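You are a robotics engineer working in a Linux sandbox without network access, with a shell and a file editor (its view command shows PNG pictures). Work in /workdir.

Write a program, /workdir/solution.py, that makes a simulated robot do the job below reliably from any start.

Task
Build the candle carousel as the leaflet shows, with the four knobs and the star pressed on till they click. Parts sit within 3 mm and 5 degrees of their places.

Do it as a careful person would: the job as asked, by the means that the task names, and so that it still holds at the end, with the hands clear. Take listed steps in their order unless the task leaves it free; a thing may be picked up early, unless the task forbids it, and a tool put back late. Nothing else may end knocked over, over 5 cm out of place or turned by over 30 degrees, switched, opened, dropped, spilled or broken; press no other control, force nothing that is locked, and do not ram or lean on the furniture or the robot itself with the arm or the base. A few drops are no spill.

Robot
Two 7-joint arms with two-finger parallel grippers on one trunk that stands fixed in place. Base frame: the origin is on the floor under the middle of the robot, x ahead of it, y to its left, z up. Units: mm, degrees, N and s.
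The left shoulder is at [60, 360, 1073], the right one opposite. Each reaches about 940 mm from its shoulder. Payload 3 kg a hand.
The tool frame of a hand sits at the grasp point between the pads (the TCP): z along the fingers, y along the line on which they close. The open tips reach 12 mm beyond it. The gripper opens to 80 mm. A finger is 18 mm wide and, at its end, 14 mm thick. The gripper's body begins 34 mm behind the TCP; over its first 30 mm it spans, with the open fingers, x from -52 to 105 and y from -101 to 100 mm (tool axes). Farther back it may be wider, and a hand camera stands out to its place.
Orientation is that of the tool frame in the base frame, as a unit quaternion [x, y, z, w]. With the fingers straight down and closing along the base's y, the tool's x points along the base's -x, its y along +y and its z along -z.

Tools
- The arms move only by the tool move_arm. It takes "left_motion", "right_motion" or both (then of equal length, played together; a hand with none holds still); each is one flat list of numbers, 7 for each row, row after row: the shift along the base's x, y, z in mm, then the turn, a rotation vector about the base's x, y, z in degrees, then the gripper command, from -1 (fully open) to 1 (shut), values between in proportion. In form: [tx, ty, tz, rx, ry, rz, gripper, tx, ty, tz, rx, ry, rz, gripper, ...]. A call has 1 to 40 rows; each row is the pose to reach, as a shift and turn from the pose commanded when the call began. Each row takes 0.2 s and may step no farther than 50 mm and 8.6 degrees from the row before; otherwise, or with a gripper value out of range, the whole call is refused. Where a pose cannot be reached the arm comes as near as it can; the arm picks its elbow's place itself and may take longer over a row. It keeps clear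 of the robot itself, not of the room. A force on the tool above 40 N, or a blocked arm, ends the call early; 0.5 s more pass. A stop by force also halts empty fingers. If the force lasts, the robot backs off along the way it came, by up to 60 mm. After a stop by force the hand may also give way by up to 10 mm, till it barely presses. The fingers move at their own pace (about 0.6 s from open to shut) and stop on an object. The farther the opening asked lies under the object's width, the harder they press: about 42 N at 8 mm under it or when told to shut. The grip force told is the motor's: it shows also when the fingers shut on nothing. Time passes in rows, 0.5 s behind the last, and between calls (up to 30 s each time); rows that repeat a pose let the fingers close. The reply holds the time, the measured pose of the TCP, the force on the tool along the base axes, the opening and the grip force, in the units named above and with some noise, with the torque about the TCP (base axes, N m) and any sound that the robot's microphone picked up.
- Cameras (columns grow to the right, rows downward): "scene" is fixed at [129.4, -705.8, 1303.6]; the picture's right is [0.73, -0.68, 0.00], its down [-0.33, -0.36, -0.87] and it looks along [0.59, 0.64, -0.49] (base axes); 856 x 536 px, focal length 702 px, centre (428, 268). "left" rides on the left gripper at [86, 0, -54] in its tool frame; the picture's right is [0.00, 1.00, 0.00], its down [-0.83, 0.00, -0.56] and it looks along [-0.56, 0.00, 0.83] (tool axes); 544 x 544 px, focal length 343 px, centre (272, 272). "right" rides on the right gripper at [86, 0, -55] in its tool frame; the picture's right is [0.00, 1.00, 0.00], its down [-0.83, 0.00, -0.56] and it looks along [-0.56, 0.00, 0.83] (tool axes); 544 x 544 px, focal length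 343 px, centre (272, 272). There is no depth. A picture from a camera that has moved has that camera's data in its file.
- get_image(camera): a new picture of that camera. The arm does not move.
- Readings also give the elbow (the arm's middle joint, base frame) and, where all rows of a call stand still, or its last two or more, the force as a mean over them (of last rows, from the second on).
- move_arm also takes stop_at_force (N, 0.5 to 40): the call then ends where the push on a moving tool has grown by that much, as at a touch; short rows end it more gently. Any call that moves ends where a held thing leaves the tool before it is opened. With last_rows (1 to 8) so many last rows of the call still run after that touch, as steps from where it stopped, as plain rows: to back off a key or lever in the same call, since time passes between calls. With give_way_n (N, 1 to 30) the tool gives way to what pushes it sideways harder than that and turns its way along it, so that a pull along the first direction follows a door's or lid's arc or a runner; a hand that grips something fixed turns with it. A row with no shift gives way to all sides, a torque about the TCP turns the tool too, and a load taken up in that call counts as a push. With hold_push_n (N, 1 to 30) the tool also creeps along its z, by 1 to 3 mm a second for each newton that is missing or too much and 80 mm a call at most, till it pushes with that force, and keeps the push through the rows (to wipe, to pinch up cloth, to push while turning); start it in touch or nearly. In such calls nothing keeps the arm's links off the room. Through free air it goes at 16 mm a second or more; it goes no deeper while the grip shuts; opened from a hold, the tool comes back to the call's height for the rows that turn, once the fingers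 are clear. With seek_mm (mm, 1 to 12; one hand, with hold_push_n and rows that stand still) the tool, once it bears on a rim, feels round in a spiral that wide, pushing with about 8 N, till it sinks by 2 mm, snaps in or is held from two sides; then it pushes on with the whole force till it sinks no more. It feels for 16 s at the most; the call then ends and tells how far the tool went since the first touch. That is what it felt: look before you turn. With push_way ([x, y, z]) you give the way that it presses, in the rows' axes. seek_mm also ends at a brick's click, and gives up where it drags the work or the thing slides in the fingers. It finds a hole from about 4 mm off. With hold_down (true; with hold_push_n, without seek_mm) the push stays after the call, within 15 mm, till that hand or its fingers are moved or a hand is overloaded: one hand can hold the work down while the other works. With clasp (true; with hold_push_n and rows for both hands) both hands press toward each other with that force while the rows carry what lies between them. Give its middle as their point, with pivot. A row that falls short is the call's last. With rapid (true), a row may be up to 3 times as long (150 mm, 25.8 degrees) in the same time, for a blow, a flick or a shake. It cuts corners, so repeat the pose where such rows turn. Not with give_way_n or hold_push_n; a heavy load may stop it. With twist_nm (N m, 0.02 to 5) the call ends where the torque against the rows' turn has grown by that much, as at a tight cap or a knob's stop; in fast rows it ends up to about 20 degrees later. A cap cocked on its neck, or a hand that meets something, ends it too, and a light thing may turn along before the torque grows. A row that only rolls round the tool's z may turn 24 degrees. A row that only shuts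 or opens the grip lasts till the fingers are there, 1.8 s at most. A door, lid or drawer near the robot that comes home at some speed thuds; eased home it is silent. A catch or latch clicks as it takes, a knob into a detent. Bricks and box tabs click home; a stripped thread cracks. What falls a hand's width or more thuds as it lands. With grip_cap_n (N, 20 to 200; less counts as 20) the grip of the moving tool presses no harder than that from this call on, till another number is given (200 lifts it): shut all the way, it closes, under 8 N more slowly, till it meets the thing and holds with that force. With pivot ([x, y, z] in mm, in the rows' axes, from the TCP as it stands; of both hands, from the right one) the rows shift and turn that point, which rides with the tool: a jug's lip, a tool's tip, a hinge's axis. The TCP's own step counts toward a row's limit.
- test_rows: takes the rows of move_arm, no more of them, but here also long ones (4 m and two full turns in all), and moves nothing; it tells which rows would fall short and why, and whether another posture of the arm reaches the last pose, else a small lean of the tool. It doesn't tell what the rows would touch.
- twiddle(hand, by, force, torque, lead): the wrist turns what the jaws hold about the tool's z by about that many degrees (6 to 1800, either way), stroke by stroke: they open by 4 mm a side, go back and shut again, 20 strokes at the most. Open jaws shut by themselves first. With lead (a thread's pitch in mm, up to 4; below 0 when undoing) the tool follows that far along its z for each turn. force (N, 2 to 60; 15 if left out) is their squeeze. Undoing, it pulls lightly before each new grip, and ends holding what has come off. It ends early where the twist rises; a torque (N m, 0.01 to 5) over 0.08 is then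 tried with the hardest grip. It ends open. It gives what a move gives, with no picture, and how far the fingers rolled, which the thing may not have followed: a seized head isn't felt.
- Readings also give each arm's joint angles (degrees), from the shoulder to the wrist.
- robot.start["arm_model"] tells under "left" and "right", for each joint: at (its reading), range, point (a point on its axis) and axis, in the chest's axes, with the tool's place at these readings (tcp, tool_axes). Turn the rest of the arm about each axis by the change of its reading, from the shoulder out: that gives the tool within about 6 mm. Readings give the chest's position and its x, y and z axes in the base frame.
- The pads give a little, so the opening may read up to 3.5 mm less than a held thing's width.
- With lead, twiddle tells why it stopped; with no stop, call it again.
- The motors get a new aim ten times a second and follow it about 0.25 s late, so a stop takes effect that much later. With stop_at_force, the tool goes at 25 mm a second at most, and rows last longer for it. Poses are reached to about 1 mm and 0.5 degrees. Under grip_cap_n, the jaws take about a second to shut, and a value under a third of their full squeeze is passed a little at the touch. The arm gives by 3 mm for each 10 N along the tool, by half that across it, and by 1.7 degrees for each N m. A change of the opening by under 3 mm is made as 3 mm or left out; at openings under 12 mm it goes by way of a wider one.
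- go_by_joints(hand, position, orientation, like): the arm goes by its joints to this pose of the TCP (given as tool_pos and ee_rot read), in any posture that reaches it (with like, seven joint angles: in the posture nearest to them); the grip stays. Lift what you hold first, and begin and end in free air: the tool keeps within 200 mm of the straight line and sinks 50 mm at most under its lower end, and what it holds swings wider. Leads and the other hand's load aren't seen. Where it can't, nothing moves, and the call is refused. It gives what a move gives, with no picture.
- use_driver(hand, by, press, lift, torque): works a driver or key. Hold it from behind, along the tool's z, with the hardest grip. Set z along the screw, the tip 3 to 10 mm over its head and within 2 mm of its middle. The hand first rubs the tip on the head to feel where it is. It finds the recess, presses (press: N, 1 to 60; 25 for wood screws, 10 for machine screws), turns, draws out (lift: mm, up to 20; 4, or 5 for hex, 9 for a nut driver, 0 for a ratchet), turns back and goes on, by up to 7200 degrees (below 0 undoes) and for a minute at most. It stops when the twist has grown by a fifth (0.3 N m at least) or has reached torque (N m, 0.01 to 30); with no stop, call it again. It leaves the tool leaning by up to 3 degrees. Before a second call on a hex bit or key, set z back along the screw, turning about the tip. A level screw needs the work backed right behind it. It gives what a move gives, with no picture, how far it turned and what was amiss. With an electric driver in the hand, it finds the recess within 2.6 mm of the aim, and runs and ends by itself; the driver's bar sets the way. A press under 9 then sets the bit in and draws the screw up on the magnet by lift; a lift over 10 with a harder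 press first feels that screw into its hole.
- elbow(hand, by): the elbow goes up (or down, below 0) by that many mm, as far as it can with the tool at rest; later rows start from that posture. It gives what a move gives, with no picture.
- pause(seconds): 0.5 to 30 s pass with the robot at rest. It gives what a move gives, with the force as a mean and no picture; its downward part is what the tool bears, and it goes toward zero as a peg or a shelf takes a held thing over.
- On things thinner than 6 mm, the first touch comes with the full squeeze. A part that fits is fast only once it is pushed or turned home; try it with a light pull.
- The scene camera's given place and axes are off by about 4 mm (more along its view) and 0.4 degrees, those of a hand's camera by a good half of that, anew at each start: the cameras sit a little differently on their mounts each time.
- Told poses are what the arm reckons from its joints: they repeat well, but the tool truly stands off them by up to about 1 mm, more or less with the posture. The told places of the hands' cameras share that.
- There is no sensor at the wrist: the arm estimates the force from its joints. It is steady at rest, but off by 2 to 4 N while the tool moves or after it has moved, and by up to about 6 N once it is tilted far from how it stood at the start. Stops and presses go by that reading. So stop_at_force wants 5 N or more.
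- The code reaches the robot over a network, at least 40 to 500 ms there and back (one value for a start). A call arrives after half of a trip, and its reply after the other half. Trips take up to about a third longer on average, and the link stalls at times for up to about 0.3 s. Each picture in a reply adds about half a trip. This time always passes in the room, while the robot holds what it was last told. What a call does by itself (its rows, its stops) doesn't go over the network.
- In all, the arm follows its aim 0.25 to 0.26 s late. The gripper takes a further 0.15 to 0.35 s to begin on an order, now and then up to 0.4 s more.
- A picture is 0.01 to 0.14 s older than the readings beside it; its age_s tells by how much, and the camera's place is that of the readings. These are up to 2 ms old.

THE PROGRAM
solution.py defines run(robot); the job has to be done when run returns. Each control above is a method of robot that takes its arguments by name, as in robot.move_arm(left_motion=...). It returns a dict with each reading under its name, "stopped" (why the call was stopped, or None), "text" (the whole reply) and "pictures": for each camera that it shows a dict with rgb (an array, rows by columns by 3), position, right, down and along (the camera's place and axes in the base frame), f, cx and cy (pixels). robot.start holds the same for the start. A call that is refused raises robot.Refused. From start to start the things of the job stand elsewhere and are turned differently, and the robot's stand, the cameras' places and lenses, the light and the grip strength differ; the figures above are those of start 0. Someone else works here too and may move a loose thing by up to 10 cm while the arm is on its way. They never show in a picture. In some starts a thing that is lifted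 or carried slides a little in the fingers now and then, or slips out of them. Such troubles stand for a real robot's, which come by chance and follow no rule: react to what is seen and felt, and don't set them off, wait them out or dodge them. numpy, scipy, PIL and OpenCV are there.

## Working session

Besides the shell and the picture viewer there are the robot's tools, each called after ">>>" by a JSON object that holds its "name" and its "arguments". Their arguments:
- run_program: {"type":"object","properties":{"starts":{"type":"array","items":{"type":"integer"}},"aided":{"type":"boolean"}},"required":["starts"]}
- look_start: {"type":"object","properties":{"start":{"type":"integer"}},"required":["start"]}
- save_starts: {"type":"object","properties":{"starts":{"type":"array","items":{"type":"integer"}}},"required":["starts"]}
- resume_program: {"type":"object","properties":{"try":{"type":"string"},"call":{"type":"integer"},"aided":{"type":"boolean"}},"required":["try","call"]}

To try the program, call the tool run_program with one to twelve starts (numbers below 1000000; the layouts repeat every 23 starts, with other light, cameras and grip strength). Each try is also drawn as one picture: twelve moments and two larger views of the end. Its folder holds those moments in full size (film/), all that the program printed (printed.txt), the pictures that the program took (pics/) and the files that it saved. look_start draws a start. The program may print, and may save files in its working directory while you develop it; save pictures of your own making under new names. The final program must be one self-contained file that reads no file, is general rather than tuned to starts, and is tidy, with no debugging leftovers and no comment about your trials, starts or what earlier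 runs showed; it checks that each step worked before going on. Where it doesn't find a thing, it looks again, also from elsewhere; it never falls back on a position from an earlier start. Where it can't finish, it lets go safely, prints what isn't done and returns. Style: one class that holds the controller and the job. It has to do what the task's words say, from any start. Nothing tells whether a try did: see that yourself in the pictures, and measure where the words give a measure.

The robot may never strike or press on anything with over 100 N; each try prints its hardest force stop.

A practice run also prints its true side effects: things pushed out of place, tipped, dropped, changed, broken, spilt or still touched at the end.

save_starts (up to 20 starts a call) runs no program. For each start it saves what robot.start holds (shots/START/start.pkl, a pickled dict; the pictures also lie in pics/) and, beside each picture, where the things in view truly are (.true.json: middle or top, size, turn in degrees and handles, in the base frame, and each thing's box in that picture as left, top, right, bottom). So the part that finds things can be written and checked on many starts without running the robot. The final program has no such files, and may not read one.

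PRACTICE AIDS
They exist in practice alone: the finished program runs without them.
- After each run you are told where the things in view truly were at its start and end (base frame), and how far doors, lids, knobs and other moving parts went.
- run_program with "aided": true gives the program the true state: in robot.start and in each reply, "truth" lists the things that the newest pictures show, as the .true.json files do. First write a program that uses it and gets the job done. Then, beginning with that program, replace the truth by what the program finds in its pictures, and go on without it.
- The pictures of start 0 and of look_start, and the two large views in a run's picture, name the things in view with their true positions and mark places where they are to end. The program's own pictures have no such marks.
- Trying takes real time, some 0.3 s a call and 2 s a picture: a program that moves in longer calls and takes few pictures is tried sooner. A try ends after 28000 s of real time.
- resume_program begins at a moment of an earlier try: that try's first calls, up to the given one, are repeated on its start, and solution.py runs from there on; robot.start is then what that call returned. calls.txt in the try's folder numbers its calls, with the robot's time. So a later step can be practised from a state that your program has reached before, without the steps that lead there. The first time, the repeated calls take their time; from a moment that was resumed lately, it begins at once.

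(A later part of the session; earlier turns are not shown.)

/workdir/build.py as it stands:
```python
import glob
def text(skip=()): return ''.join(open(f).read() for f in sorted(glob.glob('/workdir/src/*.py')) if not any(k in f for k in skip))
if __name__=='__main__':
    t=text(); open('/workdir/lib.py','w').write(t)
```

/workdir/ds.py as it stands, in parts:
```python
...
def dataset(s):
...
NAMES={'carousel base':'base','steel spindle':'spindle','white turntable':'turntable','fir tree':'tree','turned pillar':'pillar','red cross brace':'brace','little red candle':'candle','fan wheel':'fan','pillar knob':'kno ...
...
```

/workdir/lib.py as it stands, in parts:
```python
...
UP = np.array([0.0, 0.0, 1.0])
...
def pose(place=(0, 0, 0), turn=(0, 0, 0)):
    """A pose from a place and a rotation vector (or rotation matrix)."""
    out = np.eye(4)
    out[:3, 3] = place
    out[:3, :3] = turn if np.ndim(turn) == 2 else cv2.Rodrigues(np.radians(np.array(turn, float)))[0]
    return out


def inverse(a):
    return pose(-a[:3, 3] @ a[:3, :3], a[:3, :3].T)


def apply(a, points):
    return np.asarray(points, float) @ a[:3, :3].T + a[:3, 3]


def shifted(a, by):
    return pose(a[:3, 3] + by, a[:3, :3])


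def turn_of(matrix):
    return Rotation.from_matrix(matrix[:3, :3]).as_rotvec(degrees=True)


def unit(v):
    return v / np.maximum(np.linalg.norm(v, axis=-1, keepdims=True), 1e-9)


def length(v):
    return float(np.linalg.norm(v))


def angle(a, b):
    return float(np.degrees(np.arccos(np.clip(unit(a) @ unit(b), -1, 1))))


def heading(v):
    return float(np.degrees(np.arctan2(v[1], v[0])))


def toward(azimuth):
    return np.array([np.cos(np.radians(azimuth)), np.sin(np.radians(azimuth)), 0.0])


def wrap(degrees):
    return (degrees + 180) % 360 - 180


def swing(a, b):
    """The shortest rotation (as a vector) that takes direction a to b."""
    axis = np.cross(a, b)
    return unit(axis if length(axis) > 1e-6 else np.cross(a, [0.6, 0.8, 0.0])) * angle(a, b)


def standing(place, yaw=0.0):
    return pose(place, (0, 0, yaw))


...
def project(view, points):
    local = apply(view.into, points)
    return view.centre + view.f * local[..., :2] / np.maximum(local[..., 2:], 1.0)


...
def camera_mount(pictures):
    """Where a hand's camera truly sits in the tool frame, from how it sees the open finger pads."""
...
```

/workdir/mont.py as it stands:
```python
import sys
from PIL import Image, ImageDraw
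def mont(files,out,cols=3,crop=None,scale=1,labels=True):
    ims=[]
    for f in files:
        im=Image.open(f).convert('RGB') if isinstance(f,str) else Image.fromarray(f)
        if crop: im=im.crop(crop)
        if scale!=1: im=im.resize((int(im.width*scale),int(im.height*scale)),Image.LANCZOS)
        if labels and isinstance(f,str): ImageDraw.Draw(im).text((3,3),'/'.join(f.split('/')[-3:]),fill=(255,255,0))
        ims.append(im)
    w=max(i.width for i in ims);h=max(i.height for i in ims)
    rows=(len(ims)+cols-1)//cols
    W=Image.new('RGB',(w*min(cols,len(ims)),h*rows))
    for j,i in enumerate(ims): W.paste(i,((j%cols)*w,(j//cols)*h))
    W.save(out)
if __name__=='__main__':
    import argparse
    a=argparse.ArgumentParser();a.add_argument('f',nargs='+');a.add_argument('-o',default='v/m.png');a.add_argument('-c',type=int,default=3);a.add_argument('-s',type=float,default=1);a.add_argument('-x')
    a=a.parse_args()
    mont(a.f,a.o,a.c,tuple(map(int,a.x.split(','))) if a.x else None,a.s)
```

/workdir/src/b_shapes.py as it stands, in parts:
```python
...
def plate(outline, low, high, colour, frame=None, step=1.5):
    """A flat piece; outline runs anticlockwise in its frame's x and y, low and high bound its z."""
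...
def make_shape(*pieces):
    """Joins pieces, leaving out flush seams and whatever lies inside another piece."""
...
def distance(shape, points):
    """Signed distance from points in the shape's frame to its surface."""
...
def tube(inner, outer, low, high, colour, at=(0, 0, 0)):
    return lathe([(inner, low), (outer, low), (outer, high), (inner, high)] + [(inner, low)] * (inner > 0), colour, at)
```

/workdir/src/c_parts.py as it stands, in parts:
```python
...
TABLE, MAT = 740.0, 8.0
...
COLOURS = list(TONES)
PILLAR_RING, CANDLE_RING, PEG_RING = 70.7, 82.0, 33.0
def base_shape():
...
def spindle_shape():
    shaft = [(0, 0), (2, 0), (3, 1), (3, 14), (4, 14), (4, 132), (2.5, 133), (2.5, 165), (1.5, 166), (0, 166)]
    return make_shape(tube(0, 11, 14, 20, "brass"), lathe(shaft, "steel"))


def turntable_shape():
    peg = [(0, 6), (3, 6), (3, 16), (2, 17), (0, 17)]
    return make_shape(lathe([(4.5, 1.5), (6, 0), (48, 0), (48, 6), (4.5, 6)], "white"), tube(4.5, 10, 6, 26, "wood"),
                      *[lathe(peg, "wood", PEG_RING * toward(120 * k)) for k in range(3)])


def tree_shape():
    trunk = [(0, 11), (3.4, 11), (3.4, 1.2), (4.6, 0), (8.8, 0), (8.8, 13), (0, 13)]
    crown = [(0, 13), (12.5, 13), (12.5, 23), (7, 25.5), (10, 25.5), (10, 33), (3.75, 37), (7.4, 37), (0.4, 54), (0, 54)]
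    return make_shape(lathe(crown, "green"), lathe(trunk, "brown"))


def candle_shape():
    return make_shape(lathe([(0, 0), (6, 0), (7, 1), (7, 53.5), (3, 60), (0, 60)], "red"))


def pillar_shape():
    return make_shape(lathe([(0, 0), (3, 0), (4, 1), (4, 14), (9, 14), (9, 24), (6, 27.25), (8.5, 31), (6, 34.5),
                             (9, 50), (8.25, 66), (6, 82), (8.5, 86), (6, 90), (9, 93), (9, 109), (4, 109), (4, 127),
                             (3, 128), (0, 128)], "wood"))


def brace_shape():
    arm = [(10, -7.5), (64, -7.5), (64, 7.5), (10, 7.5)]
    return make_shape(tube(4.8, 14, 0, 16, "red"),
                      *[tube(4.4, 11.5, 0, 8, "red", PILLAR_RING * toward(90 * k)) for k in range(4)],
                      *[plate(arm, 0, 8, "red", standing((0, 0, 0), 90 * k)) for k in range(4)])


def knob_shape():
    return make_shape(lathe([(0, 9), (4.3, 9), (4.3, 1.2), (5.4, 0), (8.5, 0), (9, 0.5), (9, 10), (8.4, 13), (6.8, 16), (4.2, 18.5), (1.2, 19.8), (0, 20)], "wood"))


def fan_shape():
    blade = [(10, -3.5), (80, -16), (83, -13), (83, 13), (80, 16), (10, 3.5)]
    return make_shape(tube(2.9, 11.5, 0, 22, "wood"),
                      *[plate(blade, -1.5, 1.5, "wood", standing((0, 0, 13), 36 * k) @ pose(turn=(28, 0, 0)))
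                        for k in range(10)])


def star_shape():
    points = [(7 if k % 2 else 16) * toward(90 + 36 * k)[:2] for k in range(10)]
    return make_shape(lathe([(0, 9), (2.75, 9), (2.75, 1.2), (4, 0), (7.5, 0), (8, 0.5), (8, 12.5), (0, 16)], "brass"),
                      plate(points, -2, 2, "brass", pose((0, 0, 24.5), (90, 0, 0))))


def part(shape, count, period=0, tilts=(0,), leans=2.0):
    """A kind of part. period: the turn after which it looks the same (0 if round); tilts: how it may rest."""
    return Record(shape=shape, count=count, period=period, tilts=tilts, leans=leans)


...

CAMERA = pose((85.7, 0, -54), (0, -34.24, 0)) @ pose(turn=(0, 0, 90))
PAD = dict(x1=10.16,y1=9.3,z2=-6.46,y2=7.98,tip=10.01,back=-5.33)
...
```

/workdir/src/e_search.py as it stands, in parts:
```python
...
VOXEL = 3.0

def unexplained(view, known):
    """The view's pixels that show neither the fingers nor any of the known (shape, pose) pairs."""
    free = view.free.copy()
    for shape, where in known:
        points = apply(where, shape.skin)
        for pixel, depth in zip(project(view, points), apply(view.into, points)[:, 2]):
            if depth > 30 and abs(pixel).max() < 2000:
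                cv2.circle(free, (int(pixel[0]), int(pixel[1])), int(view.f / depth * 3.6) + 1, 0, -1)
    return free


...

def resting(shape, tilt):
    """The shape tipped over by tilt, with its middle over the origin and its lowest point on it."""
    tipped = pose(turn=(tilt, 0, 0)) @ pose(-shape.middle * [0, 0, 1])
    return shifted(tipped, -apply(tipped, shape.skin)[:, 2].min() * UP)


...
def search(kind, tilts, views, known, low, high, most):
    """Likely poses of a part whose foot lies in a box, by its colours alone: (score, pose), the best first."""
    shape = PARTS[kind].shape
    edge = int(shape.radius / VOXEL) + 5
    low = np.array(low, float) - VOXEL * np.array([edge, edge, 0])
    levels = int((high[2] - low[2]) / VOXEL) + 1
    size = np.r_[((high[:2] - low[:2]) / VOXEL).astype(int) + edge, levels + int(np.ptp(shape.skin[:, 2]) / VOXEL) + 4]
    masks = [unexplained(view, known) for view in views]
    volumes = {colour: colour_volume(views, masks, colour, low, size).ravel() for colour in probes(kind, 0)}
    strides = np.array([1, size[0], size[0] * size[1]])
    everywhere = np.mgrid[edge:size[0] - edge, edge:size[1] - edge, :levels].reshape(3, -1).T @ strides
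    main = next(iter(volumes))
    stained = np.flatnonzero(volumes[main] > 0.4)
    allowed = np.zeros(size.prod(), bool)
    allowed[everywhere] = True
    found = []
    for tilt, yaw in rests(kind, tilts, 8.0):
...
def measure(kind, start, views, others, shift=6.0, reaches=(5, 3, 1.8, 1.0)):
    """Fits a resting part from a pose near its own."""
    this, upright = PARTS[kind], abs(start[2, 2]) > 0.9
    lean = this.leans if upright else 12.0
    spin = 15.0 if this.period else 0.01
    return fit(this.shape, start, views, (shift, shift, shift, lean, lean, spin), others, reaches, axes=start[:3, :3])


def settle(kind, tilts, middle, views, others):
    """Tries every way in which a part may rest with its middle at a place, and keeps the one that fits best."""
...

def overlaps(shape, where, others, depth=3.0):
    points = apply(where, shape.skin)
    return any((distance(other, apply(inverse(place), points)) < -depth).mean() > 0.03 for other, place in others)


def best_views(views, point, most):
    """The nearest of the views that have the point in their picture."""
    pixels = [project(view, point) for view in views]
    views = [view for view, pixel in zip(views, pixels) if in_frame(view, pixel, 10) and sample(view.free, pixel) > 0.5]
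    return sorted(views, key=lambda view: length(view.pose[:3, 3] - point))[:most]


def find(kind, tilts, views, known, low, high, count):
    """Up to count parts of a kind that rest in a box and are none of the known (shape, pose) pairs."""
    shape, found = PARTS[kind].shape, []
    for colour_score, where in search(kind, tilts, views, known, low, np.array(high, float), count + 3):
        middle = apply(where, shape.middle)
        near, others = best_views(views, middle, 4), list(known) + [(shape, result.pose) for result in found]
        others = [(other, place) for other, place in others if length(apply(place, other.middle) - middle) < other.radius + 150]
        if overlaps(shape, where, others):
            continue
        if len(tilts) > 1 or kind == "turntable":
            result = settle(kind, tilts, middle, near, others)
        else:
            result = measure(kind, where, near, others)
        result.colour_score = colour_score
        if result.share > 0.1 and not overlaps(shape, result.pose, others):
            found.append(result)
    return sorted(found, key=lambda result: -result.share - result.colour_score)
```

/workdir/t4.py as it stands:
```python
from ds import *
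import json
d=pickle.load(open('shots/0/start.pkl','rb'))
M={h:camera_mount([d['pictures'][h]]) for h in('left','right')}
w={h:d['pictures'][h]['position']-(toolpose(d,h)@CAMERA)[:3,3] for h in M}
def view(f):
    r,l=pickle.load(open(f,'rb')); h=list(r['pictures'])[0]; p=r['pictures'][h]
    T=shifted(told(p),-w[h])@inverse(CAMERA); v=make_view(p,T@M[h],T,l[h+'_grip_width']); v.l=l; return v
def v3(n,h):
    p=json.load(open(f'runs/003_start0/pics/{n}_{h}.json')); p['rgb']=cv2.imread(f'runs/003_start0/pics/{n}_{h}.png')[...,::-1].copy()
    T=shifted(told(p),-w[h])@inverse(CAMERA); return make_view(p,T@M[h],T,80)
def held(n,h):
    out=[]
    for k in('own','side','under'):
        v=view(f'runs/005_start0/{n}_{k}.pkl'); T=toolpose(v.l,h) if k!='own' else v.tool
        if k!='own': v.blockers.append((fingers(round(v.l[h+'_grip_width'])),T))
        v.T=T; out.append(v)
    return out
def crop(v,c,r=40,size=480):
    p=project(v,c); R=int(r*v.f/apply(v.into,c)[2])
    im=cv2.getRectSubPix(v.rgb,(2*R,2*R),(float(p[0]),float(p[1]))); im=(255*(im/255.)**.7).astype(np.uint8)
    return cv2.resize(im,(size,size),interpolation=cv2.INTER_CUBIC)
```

View /workdir/v/m.png

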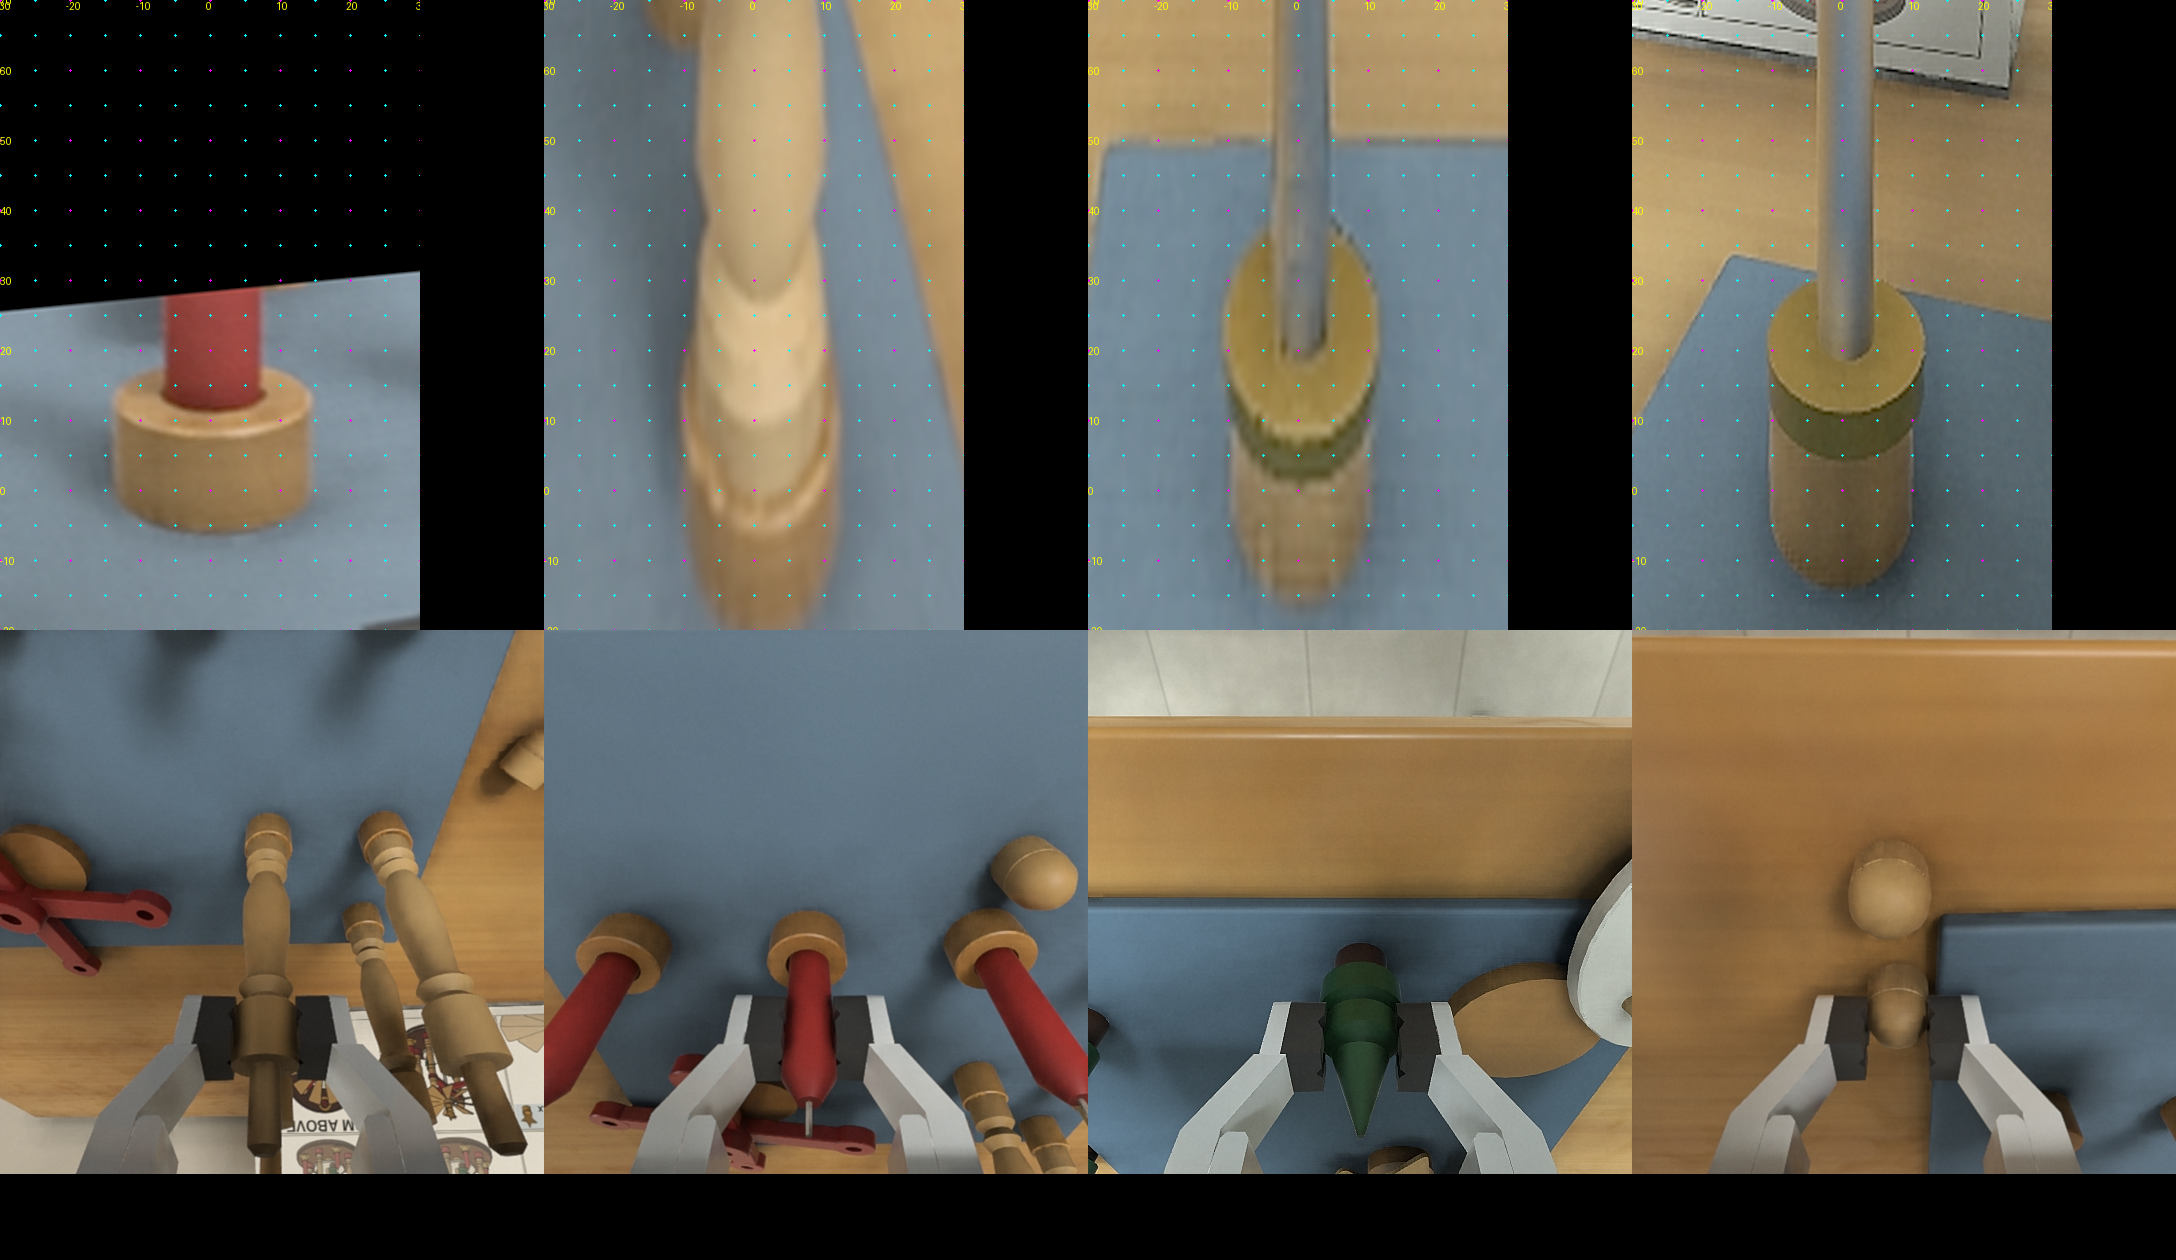

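```bash
cd /workdir
python - <<'E'
s=open('/workdir/src/c_parts.py').read()
s=s.replace('''    blade = [(10, -3.5), (80, -16), (83, -13), (83, 13), (80, 16), (10, 3.5)]
    return make_shape(tube(2.9, 11.5, 0, 22, "wood"),
                      *[plate(blade, -1.5, 1.5, "wood", standing((0, 0, 13), 36 * k) @ pose(turn=(28, 0, 0)))''','''    blade = [(10, -3), (79.7, -16.2), (82.5, -13.5), (82.5, 13.5), (79.7, 16.2), (10, 3)]
    return make_shape(tube(2.8, 11.5, 0, 22, "wood"),
                      *[plate(blade, -1, 1, "wood", standing((0, 0, 12.2), 36 * k) @ pose(turn=(20, 0, 0)))''')
a=s.index('def part(shape'); b=s.index('CAMERA = ')
s=s[:a]+'''def grip(at, width, dip, turns=24, azimuths=(0,)):
    """A way to hold a part: the point between the pads, the width there, how far below it the fingers reach,
    in how many like places round the part it is found, and the ways in which the fingers may point there."""
    return Record(at=np.array(at, float), width=width, dips=np.atleast_1d(dip), turns=turns, azimuths=azimuths)


def part(shape, count, grips, period=0, lean=2.0, tilts=(0,), lying=None, topples=0.0, holder=None,
         host=None, seats=(), entry=0.0, clicks=False):
    """A kind of part.

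    period: the turn after which it looks the same (0 if round). lean: how far it may lean when upright.
    tilts: how it may rest. lying: its grip when it lies. topples: the lean from which it is safe to let it go.
    holder: radius and height of the cup that it comes in. seats: its places in the frame of its host.
    entry: how far it goes down from where it meets the host."""
    return Record(shape=shape, count=count, grips=grips, period=period, lean=lean, tilts=tilts, lying=lying,
                  topples=topples, holder=holder, host=host, seats=seats, entry=entry, clicks=clicks)


def ring_of(count, radius, height, first=0.0):
    return [pose(radius * toward(first + 360 * k / count) + height * UP) for k in range(count)]


PARTS = {
    "base": part(base_shape(), 1, [grip((0, 0, 29), 23.5, 8)], 90, lean=0.3),
    "spindle": part(spindle_shape(), 1, [grip((0, 0, 145), 5, 10)], tilts=(0, 93), lying=grip((0, 0, 115), 8, 3),
                    holder=(10, 16), host="base", seats=ring_of(1, 0, 22), entry=14),
    "turntable": part(turntable_shape(), 1, [grip((PEG_RING, 0, 12), 6, 4.5, 3, (150, 165, 180, 195, 210)),
                                             grip((0, 0, 19), 20, 1)],
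                      120, lean=8, topples=8, host="spindle", seats=ring_of(1, 0, 20), entry=146),
    "tree": part(tree_shape(), 3, [grip((0, 0, 18), 25, 4)], tilts=(0, 92), lying=grip((0, 0, 17), 25, (10, 8)),
                 topples=9, host="turntable", seats=ring_of(3, PEG_RING, 6), entry=11),
    "candle": part(candle_shape(), 4, [grip((0, 0, 44), 14, 9)], tilts=(0, 90), lying=grip((0, 0, 42), 14, 5.5),
                   holder=(14, 14), host="base", seats=ring_of(4, CANDLE_RING, 20), entry=14.5),
    "pillar": part(pillar_shape(), 4, [grip((0, 0, 101), 18, 8)], tilts=(0, 90), lying=grip((0, 0, 101), 18, 7),
                   holder=(11, 16), host="base", seats=ring_of(4, PILLAR_RING, 19.5, 45), entry=14),
    "brace": part(brace_shape(), 1, [grip((42, 0, 4), 15, (6, 2.5), 4, (0, 180))], 90, lean=6, topples=8,
                  host="base", seats=[standing((0, 0, 128.5), 45)], entry=60),
    "knob": part(knob_shape(), 4, [grip((0, 0, 6), 18, 4.3)], tilts=(0, 90, 180), lying=grip((0, 0, 8.5), 18, 7.3),
                 topples=16, host="pillar", seats=ring_of(1, 0, 117), entry=11, clicks=True),
    "fan": part(fan_shape(), 1, [grip((0, 0, 19), 23, 2.5)], 36, lean=6, topples=8,
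                host="spindle", seats=ring_of(1, 0, 132.5), entry=33.5),
    "star": part(star_shape(), 1, [grip((0, 0, 25), 4, 8, 2)], 180, tilts=(0, 101), lying=grip((0, 0, 9), 18.8, (7.5, 6)),
                 topples=15, host="spindle", seats=ring_of(1, 0, 154.5), entry=11.5, clicks=True),
}

DOWN = pose(turn=(0, 180, 0))
'''+s[b:]
open('/workdir/src/c_parts.py','w').write(s)

s=open('/workdir/src/e_search.py').read()
a=s.index('def unexplained'); b=s.index('def resting')
s=s[:a]+'''def unexplained(view, known, colour):
    """The view's pixels that show neither the fingers nor this colour on any of the known (shape, pose) pairs."""
    free = view.free.copy()
    for shape, where in known:
        for piece in shape.pieces:
            points = apply(where, piece.skin if piece.colour == colour else np.zeros((0, 3)))
            for pixel, depth in zip(project(view, points), apply(view.into, points)[:, 2]):
                if depth > 30 and abs(pixel).max() < 2000:
                    cv2.circle(free, (int(pixel[0]), int(pixel[1])), int(view.f / depth * 3.6) + 1, 0, -1)
    return free


def colour_volume(views, known, colour, low, size, step=VOXEL):
    """For each cell of a box (indexed z, y, x), how well the views agree that it has the colour."""
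    total = np.zeros((*size[::-1], 2), np.float32)
    for view in views:
        mask = unexplained(view, known, colour)
        image = cv2.merge([view.colours[COLOURS.index(colour)] * mask, mask])
        lens = np.array([[view.f, 0, view.centre[0]], [0, view.f, view.centre[1]], [0, 0, 1]]) @ view.into[:3]
        for k, level in enumerate(total):
            warp = lens @ [[step, 0, low[0]], [0, step, low[1]], [0, 0, low[2] + k * step], [0, 0, 1]]
            level += cv2.warpPerspective(image, warp, level.shape[1::-1], flags=cv2.INTER_LINEAR | cv2.WARP_INVERSE_MAP)
    return total[..., 0] / np.maximum(total[..., 1], 1.5)


'''+s[b:]
s=s.replace("    masks = [unexplained(view, known) for view in views]\n","").replace("colour_volume(views, masks, colour, low, size).ravel()","colour_volume(views, known, colour, low, size).ravel()")
s=s.replace("this.leans","this.lean")
a=s.index('def overlaps'); b=s.index('def best_views')
s=s[:a]+'''def overlaps(shape, where, others):
    """Whether a shape lies in one of the others, or is one of them."""
    points = apply(where, shape.skin)
    gaps = [distance(other, apply(inverse(place), points)) for other, place in others]
    return any((gap < -3).mean() > 0.03 or (gap < 1.5).mean() > 0.4 for gap in gaps)


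'''+s[b:]
a=s.index('def find(')
s=s[:a]+'''def beside(others, point, reach=150.0):
    return [(shape, where) for shape, where in others if length(apply(where, shape.middle) - point) < shape.radius + reach]


def find(kind, tilts, views, known, floor, low, high, count):
    """Parts of a kind that rest in a box and are none of the known (shape, pose) pairs, the surest first."""
    shape, found = PARTS[kind].shape, []
    for colour_score, where in search(kind, tilts, views, known, low, np.array(high, float), count + 2 + count // 2):
        middle = apply(where, shape.middle)
        near, others = best_views(views, middle, 4), beside(list(known) + [(shape, r.pose) for r in found], middle)
        if overlaps(shape, where, others) or middle[2] < floor[cells(middle)] - 2:
            continue
        if len(tilts) > 1 or kind == "turntable":
            result = settle(kind, tilts, middle, near, others)
        else:
            result = measure(kind, where, near, others)
        sunk = TABLE - apply(result.pose, shape.skin)[:, 2].min()
        result.trust = result.share + colour_score
        if result.share > 0.22 and result.trust > 0.6 and sunk < 5 and not overlaps(shape, result.pose, others):
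            found.append(result)
    return sorted(found, key=lambda result: -result.trust)
'''
open('/workdir/src/e_search.py','w').write(s)
E
cat > src/f_room.py <<'E'


# ---------------------------------------------------------------- the table as a map of heights

MAP_LOW, MAP_STEP, MAP_SIZE = np.array([400.0, -780.0]), 1.5, np.array([500, 1100])


def cells(points):
    """Row and column in the map."""
    index = np.clip(np.round((points[..., :2] - MAP_LOW) / MAP_STEP).astype(np.int32), 0, MAP_SIZE - 1)
    return index[..., 1], index[..., 0]


def disc(radius):
    return cv2.getStructuringElement(cv2.MORPH_ELLIPSE, (2 * int(radius / MAP_STEP) + 1,) * 2)


def depth_in(mask):
    return cv2.distanceTransform(mask.astype(np.uint8), cv2.DIST_L2, 5) * MAP_STEP


def read_table(views):
    """The heights of mats, risers and leaflet, the bare parts of the mats, and the area that the mats span."""
    def level(colour, height):
        return (colour_volume(views, (), colour, (*MAP_LOW, height), (*MAP_SIZE, 1), MAP_STEP)[0] > 0.5).astype(np.uint8)

    blue = cv2.morphologyEx(level("blue", TABLE + MAT), cv2.MORPH_OPEN, disc(4))
    outlines = cv2.findContours(cv2.morphologyEx(blue, cv2.MORPH_CLOSE, disc(16)), cv2.RETR_EXTERNAL, cv2.CHAIN_APPROX_SIMPLE)[0]
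    corners = [np.round(cv2.boxPoints(cv2.minAreaRect(outline))).astype(np.int32)
               for outline in outlines if cv2.contourArea(outline) * MAP_STEP ** 2 > 15000]
    mats, span = np.zeros_like(blue), np.zeros_like(blue)
    if corners:
        cv2.fillPoly(mats, corners, 1)
        cv2.fillConvexPoly(span, cv2.convexHull(np.vstack(corners)), 1)
    risers = cv2.morphologyEx(level("table", TABLE + 2 * MAT) * (depth_in(mats) > 6), cv2.MORPH_OPEN, disc(3))
    floor = TABLE + MAT * (mats + cv2.dilate(risers, disc(2)))

    white = cv2.morphologyEx(level("white", TABLE + 2), cv2.MORPH_OPEN, disc(4))
    white[:, :cells(np.array([860.0, 0.0]))[1]] = 0
    behind = np.cumsum(np.maximum.accumulate(cv2.dilate(white, np.ones((21, 3), np.uint8)), axis=1), axis=1)
    leaflet = TABLE + np.minimum(2.2 * MAP_STEP * behind, 210)
    return Record(floor=np.maximum(floor, leaflet).astype(np.float32), bare=blue > 0, span=span > 0)


def height_map(floor, placed):
    """The floor with (shape, pose) pairs on it. What overhangs counts as solid down to the floor."""
    top = floor.copy()
    for shape, where in placed:
        points = apply(where, np.vstack([shape.skin, shape.point]))
        np.maximum.at(top, cells(points), points[:, 2].astype(np.float32))
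    return cv2.morphologyEx(top, cv2.MORPH_CLOSE, disc(4.5))


# ---------------------------------------------------------------- room and reach for the hand

def frustum(near, far, step):
    """Points on a block between two rectangles (x from, x to, y from, y to, z), without its far face."""
    near, far, points = np.array(near, float), np.array(far, float), []
    for share in np.linspace(0, 1, int(abs(far[4] - near[4]) / step) + 2):
        x0, x1, y0, y1, z = near + share * (far - near)
        xs, ys = (np.linspace(a, b, int((b - a) / step) + 2) for a, b in ((x0, x1), (y0, y1)))
        points += [(x, y, z) for x in xs for y in ys if not share or x in (xs[0], xs[-1]) or y in (ys[0], ys[-1])]
    return np.array(points)


@lru_cache(None)
def hand_points(opening):
    """Points on the fingers, the gripper's body, its camera and the wrist, in the tool frame."""
    finger = np.vstack([frustum((-10, 10, 0, 14, 12), (-10, 10, 0, 15, -7), 4),
                        frustum((-10, 10, 7, 15, -7), (-11, 11, 7, 27, -33), 5)]) + (0, opening / 2, 0)
    wrist = [(*radius * toward(a)[:2], z) for z, radius in zip(range(-100, -260, -14), [46] * 4 + [60] * 8)
             for a in range(0, 360, 12)]
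    return np.vstack([finger, finger * (1, -1, 1), wrist,
                      frustum((-22, 22, -101, 101, -33), (-33, 33, -103, 103, -100), 7),
                      frustum((-53, -22, -16, 16, -45), (-53, -22, -16, 16, -90), 6),
                      frustum((70, 90, -22, 22, -43), (70, 106, -22, 22, -58), 6),
                      frustum((26, 106, -22, 22, -58), (26, 100, -22, 22, -90), 7)]).astype(np.float32)


def spread(tools, points):
    """The points at each of many poses."""
    tools = np.asarray(tools, np.float32)
    return points.astype(np.float32) @ tools[:, :3, :3].transpose(0, 2, 1) + tools[:, None, :3, 3]


def side_room(top, tools, points):
    """For each tool pose, the gap between the points and whatever stands higher than they do."""
    world = spread(tools, points)
    rows, columns = cells(world)
    above = (world[..., 2] - top[rows, columns]).min(1) > 0.6
    first_row, first_column = max(rows.min() - 15, 0), max(columns.min() - 15, 0)
    crop = top[first_row:rows.max() + 15, first_column:columns.max() + 15]
    gaps = np.array([depth_in(crop <= level) for level in np.arange(TABLE + 1, crop.max() + 4, 3.0)])
    layers = np.clip(np.ceil((world[..., 2] - TABLE - 1) / 3).astype(np.int32), 0, len(gaps) - 1)
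    return above * np.minimum(gaps[layers, rows - first_row, columns - first_column].min(1) - 1, 30)


def hand_turn(azimuth, tilt):
    """The fingers point along the azimuth, tilted from straight down; above 0 the camera is underneath."""
    return pose(turn=(0, 0, azimuth)) @ pose(turn=(0, -tilt, 0)) @ DOWN


def wrist_of(shoulder, tools):
    """For tool poses: how far the wrist is from the shoulder, and how far the hand is twisted outward."""
    x, z, place = tools[..., :3, 0], tools[..., :3, 2], tools[..., :3, 3] - shoulder
    flange = place - 207 * z
    stretch = np.linalg.norm(flange - 88 * unit(flange - (flange * z).sum(-1, keepdims=True) * z), axis=-1)
    level = x + x[..., 2:] / (1 - z[..., 2:]) * (z - UP)
    twist = np.degrees(np.arctan2(-level[..., 1], -level[..., 0]) - np.arctan2(flange[..., 1], flange[..., 0]))
    return stretch, wrap(-np.sign(shoulder[1]) * twist - 45) + 45


def strain(shoulder, tools):
    """How awkward tool poses are for an arm: 0 at ease, infinite out of its reach."""
    stretch, twist = wrist_of(shoulder, tools)
    outward = (tools[..., :2, 2] * unit(tools[..., :2, 3] - shoulder[:2])).sum(-1)
    cost = (np.maximum(stretch - 675, 0) / 20) ** 2 + (np.maximum(abs(twist - 20) - 30, 0) / 110) ** 2
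    return np.where((stretch < 712) & (abs(twist - 45) < 152) & (outward < 0.68), cost, np.inf)


def between(a, b, step, turn_step=7.5):
    """Poses on the straight way from a to b, without a."""
    turn = turn_of(b[:3, :3] @ a[:3, :3].T)
    count = int(max(length(b[:3, 3] - a[:3, 3]) / step, length(turn) / turn_step)) + 1
    return [pose(a[:3, 3] + share * (b[:3, 3] - a[:3, 3]), pose(turn=share * turn)[:3, :3] @ a[:3, :3])
            for share in np.arange(1, count + 1) / count]


def swept(shoulder, a, b):
    """Poses from a to b that twist the hand the way round that the wrist allows."""
    leans = [swing(-UP, end[:3, 2]) for end in (a, b)]
    first, last = (heading(-(pose(turn=-lean) @ end)[:3, 0]) for lean, end in zip(leans, (a, b)))
    twist = -np.sign(shoulder[1]) * (wrist_of(shoulder, b)[1] - wrist_of(shoulder, a)[1])
    twist += wrap(last - first - twist)
    count = int(max(length(b[:3, 3] - a[:3, 3]) / 30, (abs(twist) + length(leans[1] - leans[0])) / 7.5)) + 1
    return [pose(a[:3, 3] + share * (b[:3, 3] - a[:3, 3]), leans[0] + share * (leans[1] - leans[0]))
            @ hand_turn(first + share * twist, 0) for share in np.linspace(0, 1, count + 1)]


def lifts(top, tools, points, margin=14.0):
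    """How far each tool pose has to rise for the points to pass over everything."""
    world = spread(tools, points)
    return np.maximum((cv2.dilate(top, disc(margin + 4))[cells(world)] - world[..., 2]).max(1) + margin, 0)


def route(shoulder, top, a, b, points):
    """A way from a to b that first rises, then sinks, and passes over everything."""
    tools = np.array(swept(shoulder, a, b))
    need = ndimage.maximum_filter1d(lifts(top, tools, points), 3) + tools[:, 2, 3]
    tools[:, 2, 3] = np.minimum(np.maximum.accumulate(need), np.maximum.accumulate(need[::-1])[::-1])
    stops = [a, tools[0], *tools, tools[-1], b]
    return [tool for here, there in zip(stops, stops[1:]) for tool in between(here, there, 36, 8.0)]


def grasp_styles(kind, where):
    """The ways to hold a part as it rests: the tool in the part's frame, and the turns of the part that suit it too."""
    this, up = PARTS[kind], where[2, :3]
    if up[2] > 0.7:
        ways = [(hold, pose(hold.at), hold.turns, hold.azimuths, False) for hold in this.grips]
    elif up[2] < -0.7:
        ways = [(this.lying, pose(this.lying.at, (180, 0, 0)), 24, (0,), True)]
    else:
        across = unit(np.cross(up, UP))
        frame = pose(this.lying.at, np.column_stack([UP, across, np.cross(UP, across)]))
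        ways = [(this.lying, frame, 1, (0, 180), True)]
    styles = []
    for hold, frame, turns, azimuths, end_on in ways:
        for azimuth, tilt, dip in product(azimuths, TILTS, hold.dips):
            turn = hand_turn(azimuth, tilt)
            rise = 12 * abs(turn[2, 2]) + 10 * abs(turn[2, 0]) - dip
            grasp = frame @ shifted(turn, rise * (turn[:3, 2] / turn[2, 2] if end_on else UP))
            for gap in (8.0, 4.5):
                opening = int(max(hold.width + 2 * gap, 14))
                if distance(this.shape, apply(grasp, hand_points(opening))).min() > 0.7:
                    styles.append(Record(grasp=grasp, width=hold.width, opening=opening, turns=turns_about(turns),
                                         cost=(abs(tilt) / 30) ** 2 + (gap < 8) + 0.3 * (hold.dips[0] - dip)))
    return styles


TILTS = (-45, -32, -20, -10, 0, 10, 18, 25, 30, 34)


@lru_cache(None)
def turns_about(count):
    return np.array([standing((0, 0, 0), 360 * k / count) for k in range(count)])
E
python build.py; cat > t8.py <<'E'
from ds import *
import time,sys
ims=[]
for s in map(int,sys.argv[1:]):
  D=dataset(s); known=[]; out={}; G=read_table(D.S)
  for kind in ('base','turntable','fan','brace','spindle','pillar','candle','tree','star','knob'):
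    t=time.time(); P=PARTS[kind]; tl=P.tilts if kind in('tree','star','knob') else (0,)
    r=find(kind,tl,D.S,known,G.floor,(500,-560,739),(960,680,760),P.count)
    txt=''
    for i,x in enumerate(r):
        m=apply(x.pose,P.shape.middle); T=[t for t in D.truth if NAMES.get(t['name'])==kind]
        e=min(((m-t['centre'],t['tilt']) for t in T),key=lambda e:length(e[0])) if T else (m,-1)
        txt+=(' || ' if i==P.count else ' ')+f"[{x.trust-x.share:.2f} {x.share:.2f} {','.join(f'{c:.0f}' for c in e[0])} t{angle(x.pose[:3,2],UP):.0f}/{e[1]}]"
    if kind in('star','knob','spindle','pillar') or len(r)!=P.count: print(s,kind,round(time.time()-t,1),txt,flush=True)
    known+=[(P.shape,x.pose) for x in r[:P.count]]; out[kind]=[x.pose for x in r[:P.count]]
    if P.holder: known+=[(make_shape(tube(0,*P.holder[:1],0,P.holder[1],'wood')),pose((*x.pose[:2,3],748))) for x in r[:P.count]]
  top=height_map(G.floor,known); pickle.dump((out,G),open(f'v/found{s}.pkl','wb'))
  im=cv2.applyColorMap((np.clip((top-735)/200,0,1)**.5*255).astype(np.uint8),cv2.COLORMAP_TURBO); im[~G.span]//=2
  tb=colour_volume(D.S,(),'table',(*MAP_LOW,740),(*MAP_SIZE,1),MAP_STEP)[0]; im[cv2.Canny((tb>.4).astype(np.uint8)*255,50,100)>0]=255
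  ims.append(im[120:1000,50:480].transpose(1,0,2)[::-1,::-1,::-1].copy())
mont(ims,f'v/m{sys.argv[1]}.png',2)
E
export OMP_NUM_THREADS=1 OPENBLAS_NUM_THREADS=1; (python t8.py 22 1 2 4 > v/a.txt 2>&1 &  python t8.py 5 8 11 19 > v/b.txt 2>&1; wait); cat v/a.txt v/b.txt; python mont.py v/m22.png v/m5.png -c 1
```

```text
22 fan 1.0  [0.62 0.76 -1,-0,3 t10/10] || [0.56 0.35 5,-3,-2 t5/10]
22 spindle 2.2  [0.26 0.58 -0,-0,3 t1/0]
22 pillar 1.4  [0.51 0.54 -1,1,1 t1/0] [0.46 0.50 -2,2,2 t1/0] [0.37 0.57 -0,1,1 t1/0] [0.37 0.54 -1,1,1 t0/0]
22 star 0.8  [0.50 0.24 758,388,752 t118/-1]
22 knob 1.5  [0.87 0.41 659,-160,753 t178/-1] [0.57 0.45 573,-319,751 t176/-1] [0.40 0.44 541,457,747 t82/-1] [0.48 0.34 578,-188,752 t65/-1] || [0.40 0.25 583,-257,753 t100/-1]
1 spindle 1.9  [0.29 0.53 1,1,4 t1/0]
1 pillar 1.2  [0.50 0.48 -1,1,0 t1/0] [0.51 0.44 -1,1,0 t0/0] [0.45 0.47 -1,1,0 t0/0] [0.40 0.46 -1,1,0 t1/0]
1 tree 2.8  [0.36 0.61 0,-0,1 t3/0] [0.37 0.40 1,1,-4 t4/0]
1 star 0.6  [0.51 0.30 628,124,757 t101/-1]
1 knob 1.4  [0.70 0.52 618,-238,766 t178/-1] [0.70 0.42 670,-220,745 t88/-1] [0.71 0.40 572,-414,755 t113/-1] [0.62 0.49 712,-234,757 t78/-1] || [0.38 0.37 830,-519,752 t89/-1] [0.32 0.29 570,-360,755 t106/-1]
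2 spindle 1.9  [0.29 0.46 -0,0,3 t0/0]
2 pillar 1.1  [0.48 0.45 -1,1,0 t1/0] [0.39 0.46 1,2,-0 t0/0] [0.43 0.41 -1,1,3 t5/0] [0.38 0.44 -0,1,-1 t0/0]
2 star 1.4  [0.59 0.32 760,257,755 t100/-1]
2 knob 1.9  [0.77 0.78 615,-118,760 t72/-1] [0.85 0.54 752,-117,760 t1/-1] [0.83 0.47 669,-256,760 t2/-1] [0.61 0.36 577,-210,752 t1/-1] || [0.37 0.32 593,-341,745 t110/-1] [0.38 0.29 594,-313,744 t109/-1]
4 spindle 1.7  [0.27 0.56 3,1,3 t1/0]
4 pillar 1.1  [0.46 0.53 -1,1,2 t1/0] [0.43 0.51 -1,1,2 t0/0] [0.39 0.51 -2,1,3 t1/0] [0.35 0.46 -1,0,2 t0/0] || [0.32 0.33 23,-2,-10 t2/0]
4 star 0.6  [0.56 0.41 626,331,749 t94/-1]
4 knob 2.2  [0.81 0.66 644,-380,751 t88/-1] [0.79 0.63 784,-93,762 t0/-1] [0.87 0.49 693,-291,760 t1/-1] [0.86 0.39 680,-151,755 t177/-1] || [0.39 0.35 767,-369,747 t92/-1] [0.39 0.33 635,522,749 t90/-1]
5 spindle 2.0  [0.32 0.46 -0,-1,4 t0/0]
5 pillar 1.2  [0.48 0.46 -1,-1,0 t1/0] [0.43 0.47 -0,-1,-0 t0/0] [0.40 0.46 1,-1,1 t1/0] [0.47 0.34 0,-2,-6 t2/0] || [0.34 0.26 37,-2,-9 t1/0]
5 star 1.4  [0.55 0.28 728,201,763 t3/-1]
5 knob 1.5  [0.73 0.68 624,-85,759 t74/-1] [0.79 0.49 662,-348,754 t94/-1] [0.71 0.54 678,-85,754 t91/-1] [0.65 0.55 561,-216,752 t179/-1] || [0.43 0.58 954,-83,770 t115/-1] [0.43 0.27 592,-313,752 t106/-1]
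8 spindle 1.9  [0.32 0.55 -1,-0,1 t0/0]
8 pillar 1.1  [0.53 0.47 -1,-1,2 t0/0] [0.40 0.59 -0,-1,1 t0/0] [0.39 0.45 -1,-1,1 t0/0] [0.39 0.31 -2,-0,-3 t1/0] || [0.31 0.33 31,-4,-12 t2/0]
8 star 0.8  [0.57 0.31 675,284,754 t103/-1]
8 knob 2.0  [0.90 0.49 640,-172,760 t2/-1] [0.82 0.55 665,-77,754 t92/-1] [0.79 0.39 755,-108,755 t178/-1] [0.42 0.61 957,-73,768 t91/-1] || [0.59 0.35 574,-214,752 t0/-1] [0.40 0.39 823,-372,746 t96/-1] [0.38 0.38 841,498,762 t40/-1] [0.39 0.35 589,-310,749 t109/-1]
11 spindle 1.9  [0.34 0.53 1,0,2 t0/0]
11 pillar 1.1  [0.53 0.54 -3,2,1 t0/0] [0.35 0.66 -1,2,-1 t1/0] [0.39 0.53 -2,2,0 t0/0] [0.43 0.46 2,1,-1 t4/0]
11 star 1.4  [0.42 0.48 877,149,747 t105/-1]
11 knob 1.9  [0.90 0.42 634,-337,757 t60/-1] [0.58 0.74 566,-150,754 t78/-1] [0.69 0.55 616,-383,759 t2/-1] [0.39 0.65 959,-145,769 t95/-1] || [0.66 0.32 578,-210,753 t1/-1] [0.34 0.30 524,-350,750 t97/-1]
19 spindle 2.0  [0.28 0.45 1,0,3 t0/0]
19 pillar 1.3  [0.48 0.53 -1,0,2 t1/0] [0.52 0.45 -1,0,3 t1/0] [0.44 0.52 -0,0,2 t1/0] [0.40 0.50 -1,0,3 t1/0]
19 tree 2.7  [0.35 0.46 -1,1,1 t1/0] [0.34 0.46 -0,1,1 t2/0]
19 star 1.3  [0.54 0.23 668,374,756 t105/-1]
19 knob 1.4  [0.89 0.43 646,-282,755 t179/-1] [0.65 0.63 667,-12,752 t86/-1] [0.66 0.43 567,-243,776 t175/-1] [0.52 0.51 578,-21,745 t84/-1] || [0.38 0.35 818,-319,755 t88/-1]
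```

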